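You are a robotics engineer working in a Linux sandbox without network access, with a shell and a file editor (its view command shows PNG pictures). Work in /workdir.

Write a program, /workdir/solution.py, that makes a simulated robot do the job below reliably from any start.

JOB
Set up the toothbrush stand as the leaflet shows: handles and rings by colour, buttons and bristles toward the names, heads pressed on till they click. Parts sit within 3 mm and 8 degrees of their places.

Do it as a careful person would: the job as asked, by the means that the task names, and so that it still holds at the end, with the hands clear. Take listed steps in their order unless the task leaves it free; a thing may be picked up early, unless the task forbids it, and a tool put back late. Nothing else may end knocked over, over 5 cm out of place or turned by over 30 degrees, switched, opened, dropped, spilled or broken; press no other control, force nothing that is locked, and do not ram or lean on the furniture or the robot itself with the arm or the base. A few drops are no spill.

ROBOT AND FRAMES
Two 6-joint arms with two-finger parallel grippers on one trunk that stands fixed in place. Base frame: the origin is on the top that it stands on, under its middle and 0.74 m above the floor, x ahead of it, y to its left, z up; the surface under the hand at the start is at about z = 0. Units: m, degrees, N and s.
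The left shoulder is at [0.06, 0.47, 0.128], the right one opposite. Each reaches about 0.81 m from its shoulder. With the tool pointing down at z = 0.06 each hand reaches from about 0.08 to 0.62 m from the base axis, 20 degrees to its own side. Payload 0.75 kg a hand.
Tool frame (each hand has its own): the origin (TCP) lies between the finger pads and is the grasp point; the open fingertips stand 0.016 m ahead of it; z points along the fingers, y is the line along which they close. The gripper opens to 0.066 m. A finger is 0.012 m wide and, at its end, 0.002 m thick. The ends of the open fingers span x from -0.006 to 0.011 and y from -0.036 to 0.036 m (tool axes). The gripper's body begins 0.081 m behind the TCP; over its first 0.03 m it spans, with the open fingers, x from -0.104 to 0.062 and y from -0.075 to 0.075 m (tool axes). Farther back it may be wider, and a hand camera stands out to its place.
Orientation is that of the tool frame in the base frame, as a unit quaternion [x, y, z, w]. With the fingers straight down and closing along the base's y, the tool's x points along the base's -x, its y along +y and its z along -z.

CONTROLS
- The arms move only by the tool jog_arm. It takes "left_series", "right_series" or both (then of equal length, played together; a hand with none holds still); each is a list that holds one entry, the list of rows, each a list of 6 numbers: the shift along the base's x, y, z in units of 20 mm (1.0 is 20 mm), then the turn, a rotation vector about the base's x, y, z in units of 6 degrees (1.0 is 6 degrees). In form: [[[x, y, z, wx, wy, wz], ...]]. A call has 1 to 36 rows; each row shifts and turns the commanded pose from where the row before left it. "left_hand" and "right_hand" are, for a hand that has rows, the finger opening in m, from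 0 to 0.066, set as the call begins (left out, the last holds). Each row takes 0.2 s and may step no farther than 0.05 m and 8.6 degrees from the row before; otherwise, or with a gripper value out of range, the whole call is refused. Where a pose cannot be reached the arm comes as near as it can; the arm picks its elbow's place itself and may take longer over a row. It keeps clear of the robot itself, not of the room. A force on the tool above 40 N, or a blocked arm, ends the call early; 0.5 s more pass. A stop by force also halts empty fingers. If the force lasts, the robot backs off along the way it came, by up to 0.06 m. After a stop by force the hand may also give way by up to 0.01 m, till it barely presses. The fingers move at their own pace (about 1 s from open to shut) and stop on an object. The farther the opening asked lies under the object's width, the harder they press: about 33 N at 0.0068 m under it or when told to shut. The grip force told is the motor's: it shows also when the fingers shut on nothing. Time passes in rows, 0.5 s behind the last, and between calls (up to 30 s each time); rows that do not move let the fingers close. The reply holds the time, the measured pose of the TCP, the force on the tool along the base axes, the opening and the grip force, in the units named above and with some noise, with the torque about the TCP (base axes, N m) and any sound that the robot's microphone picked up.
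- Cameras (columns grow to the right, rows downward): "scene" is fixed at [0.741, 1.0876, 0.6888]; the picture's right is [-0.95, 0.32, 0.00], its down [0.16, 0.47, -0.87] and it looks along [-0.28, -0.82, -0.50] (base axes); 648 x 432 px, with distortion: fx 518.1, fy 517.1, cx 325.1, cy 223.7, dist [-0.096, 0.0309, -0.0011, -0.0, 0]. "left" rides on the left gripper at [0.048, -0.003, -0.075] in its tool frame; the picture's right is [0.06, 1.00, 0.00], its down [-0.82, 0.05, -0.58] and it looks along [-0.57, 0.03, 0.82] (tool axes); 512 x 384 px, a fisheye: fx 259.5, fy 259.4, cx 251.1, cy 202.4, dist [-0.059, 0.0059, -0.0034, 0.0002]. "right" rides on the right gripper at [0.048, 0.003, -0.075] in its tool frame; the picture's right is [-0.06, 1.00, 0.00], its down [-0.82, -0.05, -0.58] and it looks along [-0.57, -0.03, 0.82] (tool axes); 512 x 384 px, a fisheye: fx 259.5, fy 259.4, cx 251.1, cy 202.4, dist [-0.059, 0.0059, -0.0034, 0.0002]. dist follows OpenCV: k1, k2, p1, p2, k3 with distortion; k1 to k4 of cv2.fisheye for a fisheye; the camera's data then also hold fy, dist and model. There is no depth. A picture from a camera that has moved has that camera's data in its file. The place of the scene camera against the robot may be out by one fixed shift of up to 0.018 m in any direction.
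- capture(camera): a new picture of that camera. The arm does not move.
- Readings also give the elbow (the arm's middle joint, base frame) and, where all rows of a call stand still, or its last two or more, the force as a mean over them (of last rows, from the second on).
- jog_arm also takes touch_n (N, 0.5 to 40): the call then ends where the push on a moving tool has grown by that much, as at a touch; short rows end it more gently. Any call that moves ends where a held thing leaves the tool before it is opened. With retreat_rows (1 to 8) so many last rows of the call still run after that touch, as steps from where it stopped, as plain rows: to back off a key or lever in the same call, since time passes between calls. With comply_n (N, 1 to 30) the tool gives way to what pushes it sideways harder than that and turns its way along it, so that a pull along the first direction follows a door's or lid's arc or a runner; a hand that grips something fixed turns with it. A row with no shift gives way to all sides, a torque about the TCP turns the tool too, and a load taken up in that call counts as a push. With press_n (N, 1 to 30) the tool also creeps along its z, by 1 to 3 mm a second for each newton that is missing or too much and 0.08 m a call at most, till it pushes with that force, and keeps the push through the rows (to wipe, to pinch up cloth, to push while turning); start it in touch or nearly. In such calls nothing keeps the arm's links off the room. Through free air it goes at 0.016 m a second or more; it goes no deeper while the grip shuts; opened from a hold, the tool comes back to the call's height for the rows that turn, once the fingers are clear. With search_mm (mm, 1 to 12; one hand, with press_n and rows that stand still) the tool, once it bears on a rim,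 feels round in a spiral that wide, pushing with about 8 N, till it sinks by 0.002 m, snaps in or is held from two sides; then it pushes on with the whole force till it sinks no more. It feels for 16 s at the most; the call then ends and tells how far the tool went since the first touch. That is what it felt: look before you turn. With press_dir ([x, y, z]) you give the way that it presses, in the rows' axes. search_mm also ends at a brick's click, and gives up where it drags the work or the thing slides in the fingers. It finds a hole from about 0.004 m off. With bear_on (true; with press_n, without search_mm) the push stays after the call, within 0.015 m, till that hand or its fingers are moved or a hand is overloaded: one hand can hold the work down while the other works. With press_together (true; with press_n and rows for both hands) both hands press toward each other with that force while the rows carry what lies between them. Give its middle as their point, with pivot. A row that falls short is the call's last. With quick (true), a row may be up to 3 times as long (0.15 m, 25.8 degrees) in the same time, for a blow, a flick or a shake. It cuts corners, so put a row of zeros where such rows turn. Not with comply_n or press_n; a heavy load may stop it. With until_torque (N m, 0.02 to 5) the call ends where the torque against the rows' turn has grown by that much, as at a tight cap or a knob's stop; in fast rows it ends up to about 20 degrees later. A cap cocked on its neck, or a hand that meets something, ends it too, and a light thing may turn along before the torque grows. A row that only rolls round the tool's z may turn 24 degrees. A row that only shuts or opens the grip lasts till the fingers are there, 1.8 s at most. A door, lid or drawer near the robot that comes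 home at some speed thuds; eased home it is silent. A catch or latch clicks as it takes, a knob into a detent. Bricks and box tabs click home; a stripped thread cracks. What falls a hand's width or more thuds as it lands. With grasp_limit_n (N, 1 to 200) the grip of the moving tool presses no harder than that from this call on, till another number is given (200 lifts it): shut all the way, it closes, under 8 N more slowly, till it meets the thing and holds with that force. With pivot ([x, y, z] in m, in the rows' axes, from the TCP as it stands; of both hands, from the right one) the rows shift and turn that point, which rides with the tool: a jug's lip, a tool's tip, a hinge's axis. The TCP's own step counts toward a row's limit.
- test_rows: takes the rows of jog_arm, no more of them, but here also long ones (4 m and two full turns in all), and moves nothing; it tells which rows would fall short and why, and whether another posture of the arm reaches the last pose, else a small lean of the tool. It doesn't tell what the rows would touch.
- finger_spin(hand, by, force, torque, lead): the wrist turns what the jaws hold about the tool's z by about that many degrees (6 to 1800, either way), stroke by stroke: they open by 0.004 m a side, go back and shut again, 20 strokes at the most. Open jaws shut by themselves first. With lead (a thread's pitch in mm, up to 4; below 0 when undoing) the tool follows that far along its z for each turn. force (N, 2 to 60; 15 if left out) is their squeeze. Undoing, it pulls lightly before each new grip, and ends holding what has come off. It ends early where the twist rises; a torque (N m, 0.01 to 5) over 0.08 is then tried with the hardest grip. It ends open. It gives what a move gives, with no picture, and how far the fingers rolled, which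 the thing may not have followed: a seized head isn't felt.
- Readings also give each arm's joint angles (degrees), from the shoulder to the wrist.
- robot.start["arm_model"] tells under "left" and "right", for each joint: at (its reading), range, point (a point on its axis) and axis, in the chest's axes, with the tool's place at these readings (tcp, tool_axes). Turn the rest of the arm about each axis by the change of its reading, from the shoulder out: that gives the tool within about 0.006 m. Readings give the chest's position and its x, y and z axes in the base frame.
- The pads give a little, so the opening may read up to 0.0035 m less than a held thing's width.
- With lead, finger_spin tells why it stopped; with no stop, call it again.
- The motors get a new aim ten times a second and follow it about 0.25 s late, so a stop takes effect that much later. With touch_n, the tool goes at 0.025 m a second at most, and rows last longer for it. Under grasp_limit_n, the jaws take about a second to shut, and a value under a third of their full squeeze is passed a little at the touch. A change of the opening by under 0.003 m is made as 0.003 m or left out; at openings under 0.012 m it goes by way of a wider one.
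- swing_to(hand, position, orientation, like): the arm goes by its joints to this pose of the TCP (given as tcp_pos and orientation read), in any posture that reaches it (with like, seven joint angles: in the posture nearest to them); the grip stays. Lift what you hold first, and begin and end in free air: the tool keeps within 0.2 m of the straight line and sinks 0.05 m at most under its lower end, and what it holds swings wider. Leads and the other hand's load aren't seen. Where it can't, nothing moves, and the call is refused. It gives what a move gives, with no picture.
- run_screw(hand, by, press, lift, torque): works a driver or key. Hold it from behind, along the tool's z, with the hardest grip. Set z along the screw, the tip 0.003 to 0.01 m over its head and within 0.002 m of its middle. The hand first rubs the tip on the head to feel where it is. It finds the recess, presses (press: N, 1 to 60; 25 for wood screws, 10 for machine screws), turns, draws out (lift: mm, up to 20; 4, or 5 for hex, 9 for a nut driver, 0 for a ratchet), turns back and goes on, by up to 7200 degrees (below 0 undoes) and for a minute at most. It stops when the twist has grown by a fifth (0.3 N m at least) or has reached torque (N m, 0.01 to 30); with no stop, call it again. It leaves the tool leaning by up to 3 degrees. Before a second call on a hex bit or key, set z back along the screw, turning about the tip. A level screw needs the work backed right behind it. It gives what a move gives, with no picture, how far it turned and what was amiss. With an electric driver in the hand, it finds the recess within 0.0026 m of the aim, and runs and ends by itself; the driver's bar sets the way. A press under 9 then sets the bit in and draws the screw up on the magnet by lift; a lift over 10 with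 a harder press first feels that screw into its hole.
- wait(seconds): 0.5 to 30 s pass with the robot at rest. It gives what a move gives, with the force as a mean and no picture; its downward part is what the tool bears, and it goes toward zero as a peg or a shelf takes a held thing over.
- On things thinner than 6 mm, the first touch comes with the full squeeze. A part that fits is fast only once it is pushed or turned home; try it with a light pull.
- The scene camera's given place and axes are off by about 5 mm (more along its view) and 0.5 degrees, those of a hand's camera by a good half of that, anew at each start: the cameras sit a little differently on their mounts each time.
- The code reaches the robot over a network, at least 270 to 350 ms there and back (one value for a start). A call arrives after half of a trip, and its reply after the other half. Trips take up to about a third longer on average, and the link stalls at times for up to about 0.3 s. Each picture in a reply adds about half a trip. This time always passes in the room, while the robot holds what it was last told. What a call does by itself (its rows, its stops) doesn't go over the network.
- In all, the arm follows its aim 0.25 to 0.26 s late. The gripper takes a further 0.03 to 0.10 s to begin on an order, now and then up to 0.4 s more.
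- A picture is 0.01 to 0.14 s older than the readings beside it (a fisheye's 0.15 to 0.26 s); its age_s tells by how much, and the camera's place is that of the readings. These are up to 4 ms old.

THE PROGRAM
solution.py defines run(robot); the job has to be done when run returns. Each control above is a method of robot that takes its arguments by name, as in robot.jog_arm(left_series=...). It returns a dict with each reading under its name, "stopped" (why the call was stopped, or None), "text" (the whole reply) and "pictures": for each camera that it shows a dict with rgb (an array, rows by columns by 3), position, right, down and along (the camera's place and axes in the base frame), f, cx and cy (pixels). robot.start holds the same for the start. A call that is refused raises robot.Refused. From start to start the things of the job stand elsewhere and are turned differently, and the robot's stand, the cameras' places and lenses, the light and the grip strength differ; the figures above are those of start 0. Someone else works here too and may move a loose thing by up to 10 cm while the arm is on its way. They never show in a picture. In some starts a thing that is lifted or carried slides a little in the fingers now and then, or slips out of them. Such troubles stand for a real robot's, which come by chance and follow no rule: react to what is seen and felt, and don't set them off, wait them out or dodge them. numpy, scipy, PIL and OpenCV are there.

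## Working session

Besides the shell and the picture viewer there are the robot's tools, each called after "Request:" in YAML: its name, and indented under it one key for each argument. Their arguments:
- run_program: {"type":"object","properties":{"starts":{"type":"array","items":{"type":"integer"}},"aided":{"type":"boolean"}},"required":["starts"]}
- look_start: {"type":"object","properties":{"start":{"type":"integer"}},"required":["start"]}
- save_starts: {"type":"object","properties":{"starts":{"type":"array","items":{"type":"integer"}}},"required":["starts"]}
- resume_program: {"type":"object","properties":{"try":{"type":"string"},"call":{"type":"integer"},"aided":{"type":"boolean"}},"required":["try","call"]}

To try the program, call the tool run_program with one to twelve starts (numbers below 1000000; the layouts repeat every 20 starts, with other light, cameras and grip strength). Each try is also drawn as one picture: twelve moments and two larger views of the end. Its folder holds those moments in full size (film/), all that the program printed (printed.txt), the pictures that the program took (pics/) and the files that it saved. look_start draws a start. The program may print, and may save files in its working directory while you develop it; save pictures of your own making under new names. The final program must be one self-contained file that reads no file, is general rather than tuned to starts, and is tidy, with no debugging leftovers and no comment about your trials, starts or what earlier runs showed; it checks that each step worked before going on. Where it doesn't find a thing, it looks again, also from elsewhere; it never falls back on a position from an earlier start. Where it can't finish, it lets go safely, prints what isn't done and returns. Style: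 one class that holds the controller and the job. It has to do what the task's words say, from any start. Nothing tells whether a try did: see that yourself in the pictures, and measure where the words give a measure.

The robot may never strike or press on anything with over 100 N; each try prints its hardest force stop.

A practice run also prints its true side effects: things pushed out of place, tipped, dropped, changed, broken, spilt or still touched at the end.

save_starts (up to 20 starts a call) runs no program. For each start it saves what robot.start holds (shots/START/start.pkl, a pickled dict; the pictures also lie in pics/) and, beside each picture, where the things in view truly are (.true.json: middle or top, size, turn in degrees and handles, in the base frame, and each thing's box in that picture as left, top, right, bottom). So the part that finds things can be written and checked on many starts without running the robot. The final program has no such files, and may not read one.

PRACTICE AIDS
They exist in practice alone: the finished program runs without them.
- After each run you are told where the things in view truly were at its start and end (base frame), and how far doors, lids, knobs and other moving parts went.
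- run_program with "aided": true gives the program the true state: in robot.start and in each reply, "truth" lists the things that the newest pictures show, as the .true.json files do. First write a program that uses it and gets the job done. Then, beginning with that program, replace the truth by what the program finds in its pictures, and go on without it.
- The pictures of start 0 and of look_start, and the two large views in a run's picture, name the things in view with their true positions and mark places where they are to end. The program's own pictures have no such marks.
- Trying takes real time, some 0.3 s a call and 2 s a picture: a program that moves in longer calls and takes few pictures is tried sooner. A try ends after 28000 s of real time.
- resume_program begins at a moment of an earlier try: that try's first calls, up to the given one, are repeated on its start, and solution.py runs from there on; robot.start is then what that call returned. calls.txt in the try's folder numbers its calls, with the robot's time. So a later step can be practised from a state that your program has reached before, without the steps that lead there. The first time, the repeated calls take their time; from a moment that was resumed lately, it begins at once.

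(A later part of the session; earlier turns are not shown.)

```bash
cd /workdir && wc -l src/*.py dev/*.py && cat src/10_base.py src/20_shapes.py
```

```text
   224 src/10_base.py
   236 src/20_shapes.py
    90 src/25_colours.py
   353 src/30_filter.py
   301 src/40_finding.py
   211 src/50_motion.py
    69 src/55_looking.py
    50 dev/aid.py
    14 dev/cal1.py
    45 dev/cal2.py
   135 dev/exp1.py
    30 dev/exp2.py
    65 dev/exp3.py
    19 dev/exp4.py
    47 dev/fing.py
    47 dev/g13.py
    81 dev/geo.py
    89 dev/helpers.py
    13 dev/kin0.py
    91 dev/lib.py
    36 dev/lib0.py
    21 dev/maps.py
    19 dev/mont.py
    18 dev/plot.py
    10 dev/shots.py
    19 dev/srv.py
    70 dev/standfit.py
    15 dev/t_button.py
    17 dev/t_head.py
    21 dev/t_survey.py
  2456 total
"""Sets up the family toothbrush stand: handles, rings, heads and cup, in the leaflet's order."""
from types import SimpleNamespace as Record

import cv2
import numpy as np
from scipy import ndimage
from scipy.spatial import ConvexHull
from scipy.spatial.transform import Rotation

DEG = np.pi / 180
UP = np.array([0.0, 0.0, 1.0])
HANDS = ('left', 'right')


class Setback(Exception):
    """A step did not work out and may be tried anew."""


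# ---------------------------------------------------------------- poses

def unit(v):
    return v / np.maximum(np.linalg.norm(v, axis=-1, keepdims=True), 1e-12)


def turn(w):
    """Rotation matrix of a rotation vector."""
    return cv2.Rodrigues(np.asarray(w, float))[0]


def turn_of(R):
    """Rotation vector of a rotation matrix."""
    return Rotation.from_matrix(R).as_rotvec()


def about(axis, angle):
    """Rotation matrices about a coordinate axis, for one angle or many."""
    angle = np.asarray(angle, float)
    i, j = (axis + 1) % 3, (axis + 2) % 3
    R = np.zeros(angle.shape + (3, 3))
    R[..., axis, axis] = 1
    R[..., i, i] = R[..., j, j] = np.cos(angle)
    R[..., j, i] = np.sin(angle)
    R[..., i, j] = -R[..., j, i]
    return R


def pose(p=(0, 0, 0), R=np.eye(3)):
    """Homogeneous matrices of places and rotations."""
    p, R = np.asarray(p, float), np.asarray(R, float)
    T = np.zeros(np.broadcast_shapes(p.shape[:-1], R.shape[:-2]) + (4, 4))
    T[..., :3, :3], T[..., :3, 3], T[..., 3, 3] = R, p, 1
    return T


def inverse(T):
    R = np.swapaxes(T[..., :3, :3], -1, -2)
    return pose(-(R @ T[..., :3, 3:])[..., 0], R)


def carry(T, points):
    return np.asarray(points, float) @ np.swapaxes(T[..., :3, :3], -1, -2) + (
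        T[..., None, :3, 3] if T.ndim > 2 else T[:3, 3])


def shifted(T, d):
    T = T.copy()
    T[..., :3, 3] += d
    return T


def nudged(T, d):
    """The pose shifted by d[:3] and turned about its own origin by d[3:]."""
    return pose(T[:3, 3] + d[:3], turn(d[3:]) @ T[:3, :3])


def gap(A, B):
    """The nudge that takes pose A to pose B."""
    return np.r_[B[:3, 3] - A[:3, 3], turn_of(B[:3, :3] @ A[:3, :3].T)]


def upright(p, yaw=0.0):
    return pose(p, about(2, yaw))


def yaw_of(T):
    return np.arctan2(T[1, 0] - T[0, 1], T[0, 0] + T[1, 1])


def tilt_of(T):
    return np.arccos(np.clip(T[2, 2], -1, 1))


def wrap(a):
    return (a + np.pi) % (2 * np.pi) - np.pi


def hand_axes(heading, pitch):
    """Tool axes with the fingers down, leant by pitch toward heading; the camera looks that way."""
    return about(2, heading) @ about(1, np.pi - np.asarray(pitch))


# ---------------------------------------------------------------- the arms

SHOULDER = {'left': np.array([0.06, 0.47, 0.128]), 'right': np.array([0.06, -0.47, 0.128])}
JOINT_SIGNS = {'left': np.array([-1, 1, 1, -1, 1, -1]), 'right': np.ones(6)}
JOINT_RANGE = np.array([[-175, -104, 2, -175, -105, -175], [175, 70, 178, 175, 126, 175]]) * DEG
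UPPER_ARM = np.array([0.05955, 0.0, 0.3])
FOREARM = 0.3
WRIST = 0.1998


def chain(hand, q):
    """Tool pose, elbow, wrist and the six joint axes at joint angles q (one set or many)."""
    q = np.asarray(q, float)
    waist = about(2, q[..., 0])
    elbow = SHOULDER[hand] + waist @ about(1, q[..., 1]) @ UPPER_ARM
    forearm = waist @ about(1, q[..., 1] + q[..., 2])
    wrist = elbow + FOREARM * forearm[..., 2]
    rolled = forearm @ about(2, q[..., 3])
    R = rolled @ about(1, q[..., 4]) @ about(2, q[..., 5])
    axes = np.stack([waist[..., 2], waist[..., 1], waist[..., 1],
                     forearm[..., 2], rolled[..., 1], R[..., 2]], -2)
    return pose(wrist + WRIST * R[..., 2], R), elbow, wrist, axes


def forward(hand, q):
    return chain(hand, q)[0]


def jacobian(hand, q):
    T, elbow, wrist, axes = chain(hand, q)
    pivots = np.array([SHOULDER[hand], SHOULDER[hand], elbow, wrist, wrist, wrist])
    return np.vstack([np.cross(axes, T[:3, 3] - pivots).T, axes.T])


def backward(hand, T, bend=1):
    """Joint angles for tool poses, with the wrist bent to the given side; NaN beyond reach."""
    w = T[..., :3, 3] - WRIST * T[..., :3, 2] - SHOULDER[hand]
    upper, offset = np.linalg.norm(UPPER_ARM), np.arctan2(UPPER_ARM[0], UPPER_ARM[2])
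    d = np.linalg.norm(w, axis=-1)
    d = np.where((d < upper + FOREARM) & (d > 0.02), d, np.nan)
    waist = np.arctan2(w[..., 1], w[..., 0])
    shoulder = (np.arctan2(np.hypot(w[..., 0], w[..., 1]), w[..., 2]) - offset
                - np.arccos((upper ** 2 + d * d - FOREARM ** 2) / (2 * upper * d)))
    elbow = offset + np.pi - np.arccos((upper ** 2 + FOREARM ** 2 - d * d) / (2 * upper * FOREARM))
    M = np.swapaxes(about(2, waist) @ about(1, shoulder + elbow), -1, -2) @ T[..., :3, :3]
    return np.stack([waist, shoulder, elbow,
                     np.arctan2(bend * M[..., 1, 2], bend * M[..., 0, 2]),
                     bend * np.arccos(np.clip(M[..., 2, 2], -1, 1)),
                     np.arctan2(bend * M[..., 2, 1], -bend * M[..., 2, 0])], -1)


def joints_near(hand, T, q, firmness=1e-4):
    """Joint angles that reach pose T from the posture q; damped where the arm is singular."""
    weight = np.array([1, 1, 1, 0.15, 0.15, 0.15])
    for _ in range(5):
        J = jacobian(hand, q) * weight[:, None]
        miss = gap(forward(hand, q), T) * weight
        q = q + np.linalg.solve(J.T @ J + firmness ** 2 * np.eye(6), J.T @ miss)
    return q


def weight_torque(hand, q):
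    """The torque of the arm's own weight about each joint."""
    T, elbow, wrist, axes = chain(hand, q)
    base = SHOULDER[hand]
    masses = np.array([0.79, 0.32, 0.41, 0.115, 0.9])
    centres = np.array([base + 0.65 * (elbow - base), elbow + 0.35 * (wrist - elbow),
                        elbow + 0.85 * (wrist - elbow), wrist + 0.045 * T[:3, 2],
                        wrist + T[:3, :3] @ [-0.012, 0, 0.085]])
    borne = np.triu(np.ones((6, 5)), -1) * masses
    pivots = np.array([base, base, elbow, wrist, wrist, wrist])
    moments = borne @ centres - borne.sum(1)[:, None] * pivots
    return (axes * np.cross(moments, -9.81 * UP)).sum(1)


# ---------------------------------------------------------------- cameras

def pixels(view, X):
    """Pixels of points given in the camera's axes."""
    X = np.asarray(X, float)
    k = view.dist
    if view.fisheye:
        r = np.maximum(np.hypot(X[..., 0], X[..., 1]), 1e-12)
        t = np.minimum(np.arctan2(r, X[..., 2]), 1.5)
        s = t * t
        m = X[..., :2] * (t * (1 + s * (k[0] + s * (k[1] + s * (k[2] + s * k[3])))) / r)[..., None]
    else:
        m = np.clip(X[..., :2] / np.maximum(X[..., 2:], 1e-3), -1.5, 1.5)
        x, y = m[..., 0], m[..., 1]
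        s = x * x + y * y
        m = m * (1 + s * (k[0] + s * (k[1] + s * k[4])))[..., None] + np.stack(
            [2 * k[2] * x * y + k[3] * (s + 2 * x * x), k[2] * (s + 2 * y * y) + 2 * k[3] * x * y], -1)
    return m * view.focal + view.centre


def project(view, points):
    return pixels(view, carry(inverse(view.T), points))


def rays(view, uv):
    """Directions, in base axes, in which these pixels look."""
    goal = (np.asarray(uv, float) - view.centre) / view.focal
    m = goal.copy()
    for _ in range(8):
        t = np.maximum(np.linalg.norm(m, axis=-1, keepdims=True), 1e-9)
        X = np.concatenate([m * np.sin(t) / t, np.cos(t)] if view.fisheye else [m, np.ones_like(t)], -1)
        m += goal - (pixels(view, X) - view.centre) / view.focal
    return unit(X) @ view.T[:3, :3].T


def on_level(view, uv, z):
    """Where the rays of these pixels meet the level z."""
    d, eye = rays(view, uv), view.T[:3, 3]
    return eye + d * ((z - eye[2]) / np.minimum(d[..., 2], -1e-3))[..., None]


def sample(image, uv):
    """Bilinear samples of an image at pixels of any array shape; zero outside."""
    flat = np.asarray(uv, np.float32).reshape(-1, 2)
    grid = np.zeros((-(-max(len(flat), 1) // 512) * 512, 2), np.float32)
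    grid[:len(flat)] = flat
    found = cv2.remap(image, grid.reshape(-1, 512, 2), None, cv2.INTER_LINEAR)
    return found.reshape((len(grid),) + image.shape[2:])[:len(flat)].reshape(np.shape(uv)[:-1] + image.shape[2:])


# ---------------------------------------------------------------- the parts
# A part's frame has its origin in the middle of its foot and z along its axis.
# Buttons, bristles and the names on the stand face its -y.

COLOURS = ('teal', 'blue', 'pink', 'yellow')
HOLE_X = np.array([-0.125, -0.070, -0.015, 0.040, 0.112])
HOLE_RADIUS = np.array([0.0144, 0.0144, 0.0144, 0.0144, 0.0244])
HOLE_FLOOR = 0.010
SLABS = {'stand': np.array([0.32, 0.08, 0.03]), 'block': np.array([0.056, 0.25, 0.024]),
         'board': np.array([0.11, 0.25, 0.012])}
SHOULDER_Z = 0.118
SHAFT_TOP = 0.148
BUTTON_Z = 0.081
RING_HEIGHT = 0.008
HEAD_SEAT = 0.1285

# Profiles (radius, height) of the round parts, walked with the material on the left.
PROFILES = {kind: np.array(profile) / 1000 for kind, profile in {
    'handle': [[0, 0], [14, 0], [14, 97.7], [9.55, 117.8], [4.75, 117.8], [4.75, 125.8], [1.9, 125.8], [1.9, 146.8],
               [1.1, 148], [0, 148]],
    'ring': [[5.9, 0], [9, 0], [9, 8], [5.9, 8], [5.9, 0]],
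    'head': [[0, 0], [6.55, 0], [6.55, 6.3], [3.25, 41], [2.83, 56], [0, 56]],
    'cup': [[0, 0], [23.5, 0], [27, 75], [25, 75], [22, 4], [0, 4]]}.items()}
# The plate and the bristles of a head, as boxes with rounded edges: middle, half size, rounding.
BRUSH = [(np.array([0, 0, 68]) / 1000, np.array([5.45, 2.7, 12]) / 1000, 0.0016),
         (np.array([0, -6.5, 68]) / 1000, np.array([4.7, 5, 10.35]) / 1000, 0.0005)]

# Edges of a finger that stand out in the hand camera; y counts outward from half the opening.
FINGER_EDGES = np.array([[[7.0, 0, 15.5], [-0.3, 0, 15.5]], [[-2.3, 0.2, 13.5], [-25.1, 6.6, -48.6]],
                         [[9.0, 3.6, 11.9], [16.4, 19.9, -25.5]]]) / 1000
FINGER_HULLS = [np.array(hull) / 1000 for hull in (
    [[8.3, 0, 15.5], [-1.6, 0, 15.5], [8.3, 2, 15.5], [-30, 7.5, -60], [19, 26, -39], [19, 6, -42], [-20, 35, -60]],
    [[19, 6, -42], [29, 7, -50], [29, 24, -50], [19, 30, -40], [29, 7, -60], [29, 40, -66], [-22, 8, -64],
     [-22, 8, -80], [29, 7, -80], [29, 45, -80]])]
PAD = np.array([0.0033, 0.0, 0.0155])


def stroke(a, b, step):
    """Points about a step apart along a straight edge, with its direction."""
    a, b = np.asarray(a, float), np.asarray(b, float)
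    n = int(np.clip(np.linalg.norm(b - a) / step, 2, 40))
    return a + (b - a) * ((np.arange(n) + 0.5) / n)[:, None], np.tile(unit(b - a), (n, 1))


def hoop(radius, z, step):
    """Points about a step apart round a circle on the z axis, with their radial directions."""
    n = int(np.clip(2 * np.pi * radius / step, 10, 48))
    a = (np.arange(n) + 0.5) * 2 * np.pi / n
    radial = np.c_[np.cos(a), np.sin(a), 0 * a]
    return radius * radial + z * UP, radial


def gather(pieces):
    """Joins (points, directions, outward directions, kind of edge) into one outline."""
    if not pieces:
        return np.zeros((0, 3)), np.zeros((0, 3)), np.zeros((0, 3)), np.zeros(0)
    return tuple(np.concatenate([np.broadcast_to(p[i], p[0].shape if i < 3 else len(p[0])) for p in pieces])
                 for i in range(4))


def inside_profile(profile, points):
    """Whether points lie within the round part with this profile."""
    r, z = np.hypot(points[..., 0], points[..., 1]), points[..., 2]
    inside = np.zeros(r.shape, bool)
    for (r0, z0), (r1, z1) in zip(profile[:-1], profile[1:]):
        if z0 != z1:
            inside ^= ((z0 > z) != (z1 > z)) & (r < r0 + (z - z0) * (r1 - r0) / (z1 - z0))
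    return inside


def round_outline(profile, eye, step, creases=()):
    """The outline of a round part seen from eye: kind 1 for its silhouette, 0 for a crease."""
    edge = np.diff(profile, axis=0)
    normals = unit(np.c_[edge[:, 1], -edge[:, 0]])
    distance, bearing = max(np.hypot(eye[0], eye[1]), 1e-6), np.arctan2(eye[1], eye[0])
    pieces = []
    for i, (nr, nz) in enumerate(normals):
        (r0, z0), (r1, z1) = profile[i], profile[i + 1]
        grazing = (nr * r0 - nz * (eye[2] - z0)) / (nr * distance) if nr > 0.5 else 2
        for side in (-1, 1) if abs(grazing) < 0.97 else ():
            radial = about(2, bearing + side * np.arccos(grazing))[:, 0]
            pieces.append(stroke(r0 * radial + z0 * UP, r1 * radial + z1 * UP, step) + (nr * radial + nz * UP, 1))
        if r0 == 0:
            continue
        points, radial = hoop(r0, z0, step)
        faces = [n[0] * radial + n[1] * UP for n in (normals[i - 1], normals[i])]
        seen = [(face * unit(eye - points)).sum(1) > 0 for face in faces]
        convex = edge[i - 1, 0] * edge[i, 1] - edge[i - 1, 1] * edge[i, 0] > 0
        for kind, keep in ((1, (seen[0] != seen[1]) & convex), (0, seen[0] & seen[1] & (i in creases))):
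            pieces.append((points[keep], np.cross(UP, radial[keep]), (faces[0] + faces[1])[keep], kind))
    return pieces


def box_outline(middle, half, rounding, eye, step):
    """The silhouette of a box with rounded edges."""
    core, pieces = half - rounding, []
    for i, j, k in ((0, 1, 2), (1, 2, 0), (2, 0, 1)):
        for sj, sk in ((-1, -1), (-1, 1), (1, -1), (1, 1)):
            along, out_j, out_k = np.eye(3)[[i, j, k]] * [[1], [sj], [sk]]
            centre = middle + core * (out_j + out_k)
            if ((eye - centre) @ out_j > 0) != ((eye - centre) @ out_k > 0):
                outward = unit(np.cross(along, eye - centre))
                outward *= np.sign(outward @ (out_j + out_k))
                centre = centre + rounding * outward
                pieces.append(stroke(centre - core * along, centre + core * along, step) + (outward, 1))
    return pieces


def inside_part(kind, points):
    inside = inside_profile(PROFILES[kind], points)
    for middle, half, rounding in BRUSH if kind == 'head' else ():
        inside |= np.linalg.norm(np.maximum(np.abs(points - middle) - half + rounding, 0), axis=-1) < rounding
    return inside


def slab_outline(kind, eye, step):
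    """The edges of a slab's top that show against the table, and the rims of the stand's holes."""
    size = SLABS[kind]
    corners = np.array([[-1, -1], [1, -1], [1, 1], [-1, 1]]) * size[:2] / 2
    pieces = []
    for a, b in zip(corners, np.roll(corners, -1, 0)):
        outward = np.r_[unit(a + b), 0]
        facing = outward @ (eye - np.r_[a, 0]) > 0
        z = 0 if facing and kind != 'stand' else size[2]
        pieces.append(stroke(np.r_[a, z], np.r_[b, z], step) + (outward, 0 if facing and kind == 'stand' else 1))
    for x, radius in zip(HOLE_X, HOLE_RADIUS) if kind == 'stand' else ():
        points, radial = hoop(radius, size[2], step)
        pieces.append((points + [x, 0, 0], np.cross(UP, radial), -radial, 2))
    return gather(pieces)


def finger_outline(opening):
    pieces = []
    for side in (-1, 1):
        for (a, b), step, outward in zip(FINGER_EDGES, (0.001, 0.0025, 0.002), (UP, (-1, -1, 0), (1, 1, 0))):
            ends = (np.array([a, b]) + [0, opening / 2, 0]) * [1, side, 1]
            pieces.append(stroke(ends[0], ends[1], step) + (np.array(outward) * [1, side, 1], 3))
    return gather(pieces)


def outline(kind, eye, step):
    if kind in SLABS:
        return slab_outline(kind, eye, step)
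    pieces = round_outline(PROFILES[kind], eye, step, {'handle': (4,), 'ring': (3,), 'cup': (3,)}.get(kind, ()))
    for box in BRUSH if kind == 'head' else ():
        pieces += box_outline(*box, eye, step)
    points, along, outward, kinds = gather(pieces)
    sight = unit(eye - points)[:, None] * np.r_[-np.geomspace(0.0008, 0.03, 10), np.geomspace(0.0008, 0.12, 16)][:, None]
    blocked = inside_part(kind, (points + 0.0002 * unit(outward))[:, None] + sight)
    clear = ~blocked[:, 10:].any(1) & ~(blocked[:, :10].any(1) & (kind == 'head'))
    return points[clear], along[clear], outward[clear], kinds[clear]


def find_edges(image, uv, normals, reach, polarity):
    """How far along each normal the best edge lies, and how strong it is."""
    t = np.arange(-reach - 1.5, reach + 1.51, 0.5)
    across = normals[:, None, None] * t[:, None, None]
    beside = normals[:, None, None, ::-1] * [-1, 1] * np.array([-1, 0, 1])[:, None]
    slope = 2 * ndimage.gaussian_filter1d(sample(image, uv[:, None, None] + across + beside).mean(2),
                                          1.3, axis=1, order=1, mode='nearest')
    strength = np.linalg.norm(slope, axis=2) * (slope.sum(2) * polarity[:, None] >= 0)
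    peak = np.zeros(strength.shape, bool)
    peak[:, 2:-2] = (strength[:, 2:-2] >= strength[:, 1:-3]) & (strength[:, 2:-2] > strength[:, 3:-1])
    i = np.argmax(np.sqrt(strength) * peak * np.exp(-0.5 * (t / reach) ** 2), 1).clip(1, len(t) - 2)
    k = np.arange(len(uv))
    a, b, c = strength[k, i - 1], strength[k, i], strength[k, i + 1]
    return t[i] + np.clip(0.25 * (a - c) / np.minimum(a - 2 * b + c, -1e-6), -0.5, 0.5), b * peak[k, i]


def lever(arm):
    """How a nudge about one point shows at another, arm away."""
    M = np.eye(6)
    M[:3, 3:] = np.cross(arm, np.eye(3))
    return M


# ---------------------------------------------------------------- bulk, for keeping clear

FINGER_BALLS = np.array([[0.4, 2, 13.5, 2], [6.2, 2, 13.5, 2], [-1, 3.5, 7, 3], [6.8, 3.5, 7, 3],
                         [-3, 6, -2, 4.5], [7, 6, -2, 4.5], [-5.5, 9.5, -14, 6.5], [7, 9.5, -14, 6.5],
                         [-9, 13.5, -28, 9], [8, 13.5, -28, 9], [-12, 18, -44, 12], [11, 18, -44, 12],
                         [-14, 22, -62, 16], [14, 22, -60, 16]]) / 1000
BODY_BALLS = np.array([[x, y, -97, 20] for x in (-10, 10) for y in (-57, -30, 0, 30, 57)] + [
    [46, 0, -88, 20], [-82, 0, -106, 29], [-46, 0, -120, 22], [0, 0, -135, 36], [0, 0, -168, 35],
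    [0, 0, -200, 36]]) / 1000
BASE_BALLS = np.array([[0, 0, -90, 75], [0, 0, -40, 62], [0, 0, 0, 55], [-130, 0, -100, 65]]) / 1000
PART_BALLS = {'handle': [[0, 0, z, 14] for z in range(14, 115, 16)] + [[0, 0, 128, 6], [0, 0, 138, 3], [0, 0, 147, 3]],
              'ring': [[4.5 * np.cos(a), 4.5 * np.sin(a), 4, 5] for a in np.arange(6) * np.pi / 3],
              'head': [[0, 0, 6, 6.5], [0, 0, 17, 6], [0, 0, 28, 5], [0, 0, 38, 4], [0, 0, 47, 4],
                       [0, -3, 61, 9], [0, -3, 72, 9]],
              'cup': [[x, y, z, 14] for z in (14, 38, 62) for x, y in ((13, 0), (-13, 0), (0, 13), (0, -13),
                                                                      (9, 9), (-9, 9), (9, -9), (-9, -9))]}
PART_BALLS = {kind: np.array(balls) / 1000 for kind, balls in PART_BALLS.items()}
LEAFLET = np.array([[-0.21, -0.0965, 0], [0.21, -0.0965, 0], [0.21, 0.045, 0.265], [-0.21, 0.045, 0.265]])
LEAFLET_BULK = np.vstack([LEAFLET, LEAFLET[:2] * [1, -1, 1]])
POST_BALLS = np.array([[0, 0, 0.02, 0.047], [0, 0, 0.06, 0.042]] + [
    [-0.13 * t, 0, 0.07 + 0.53 * t, 0.026] for t in np.linspace(0.05, 1, 20)] + [[-0.1, 0, 0.8, 0.15]])


def tool_balls(opening):
    finger = FINGER_BALLS + [0, opening / 2, 0, 0]
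    return np.vstack([finger, finger * [1, -1, 1, 1], BODY_BALLS])


def arm_balls(hand, q):
    """Centres of the balls (35 mm in radius) along the upper arm and the forearm."""
    q = np.asarray(q, float)
    _, elbow, wrist, _ = chain(hand, q)
    t = np.linspace(0, 1, 7)[:, None]
    rising = UPPER_ARM[2] * (about(2, q[..., 0]) @ about(1, q[..., 1]))[..., None, :, 2]
    return np.concatenate([SHOULDER[hand] + rising * t[2:],
                           elbow[..., None, :] + (wrist - elbow)[..., None, :] * t[:-1]], -2)


def box_distance(points, T, half):
    d = np.abs(carry(inverse(T), points)) - half
    return np.linalg.norm(np.maximum(d, 0), axis=-1) + np.minimum(d.max(-1), 0)


def box_corners(half):
    return np.array([[x, y, z] for x in (-1, 1) for y in (-1, 1) for z in (0, 1)]) * half


def solid_distance(points, corners):
    """A close lower bound of the distance from the convex hull of these corners."""
    bevels = [v for v in np.ndindex(3, 3, 2) if v != (1, 1, 0)]
    normals = np.vstack([ConvexHull(corners).equations[:, :3], unit(np.array(bevels) - [1.0, 1, 0])])
    return (points @ normals.T - (corners @ normals.T).max(0)).max(-1)


def ball_distance(points, balls):
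    flat = points.reshape(-1, 3)
    square = (flat * flat).sum(1)[:, None] - 2 * flat @ balls[:, :3].T + (balls[:, :3] ** 2).sum(1)
    return (np.sqrt(np.maximum(square, 0)) - balls[:, 3]).min(1).reshape(points.shape[:-1])
```

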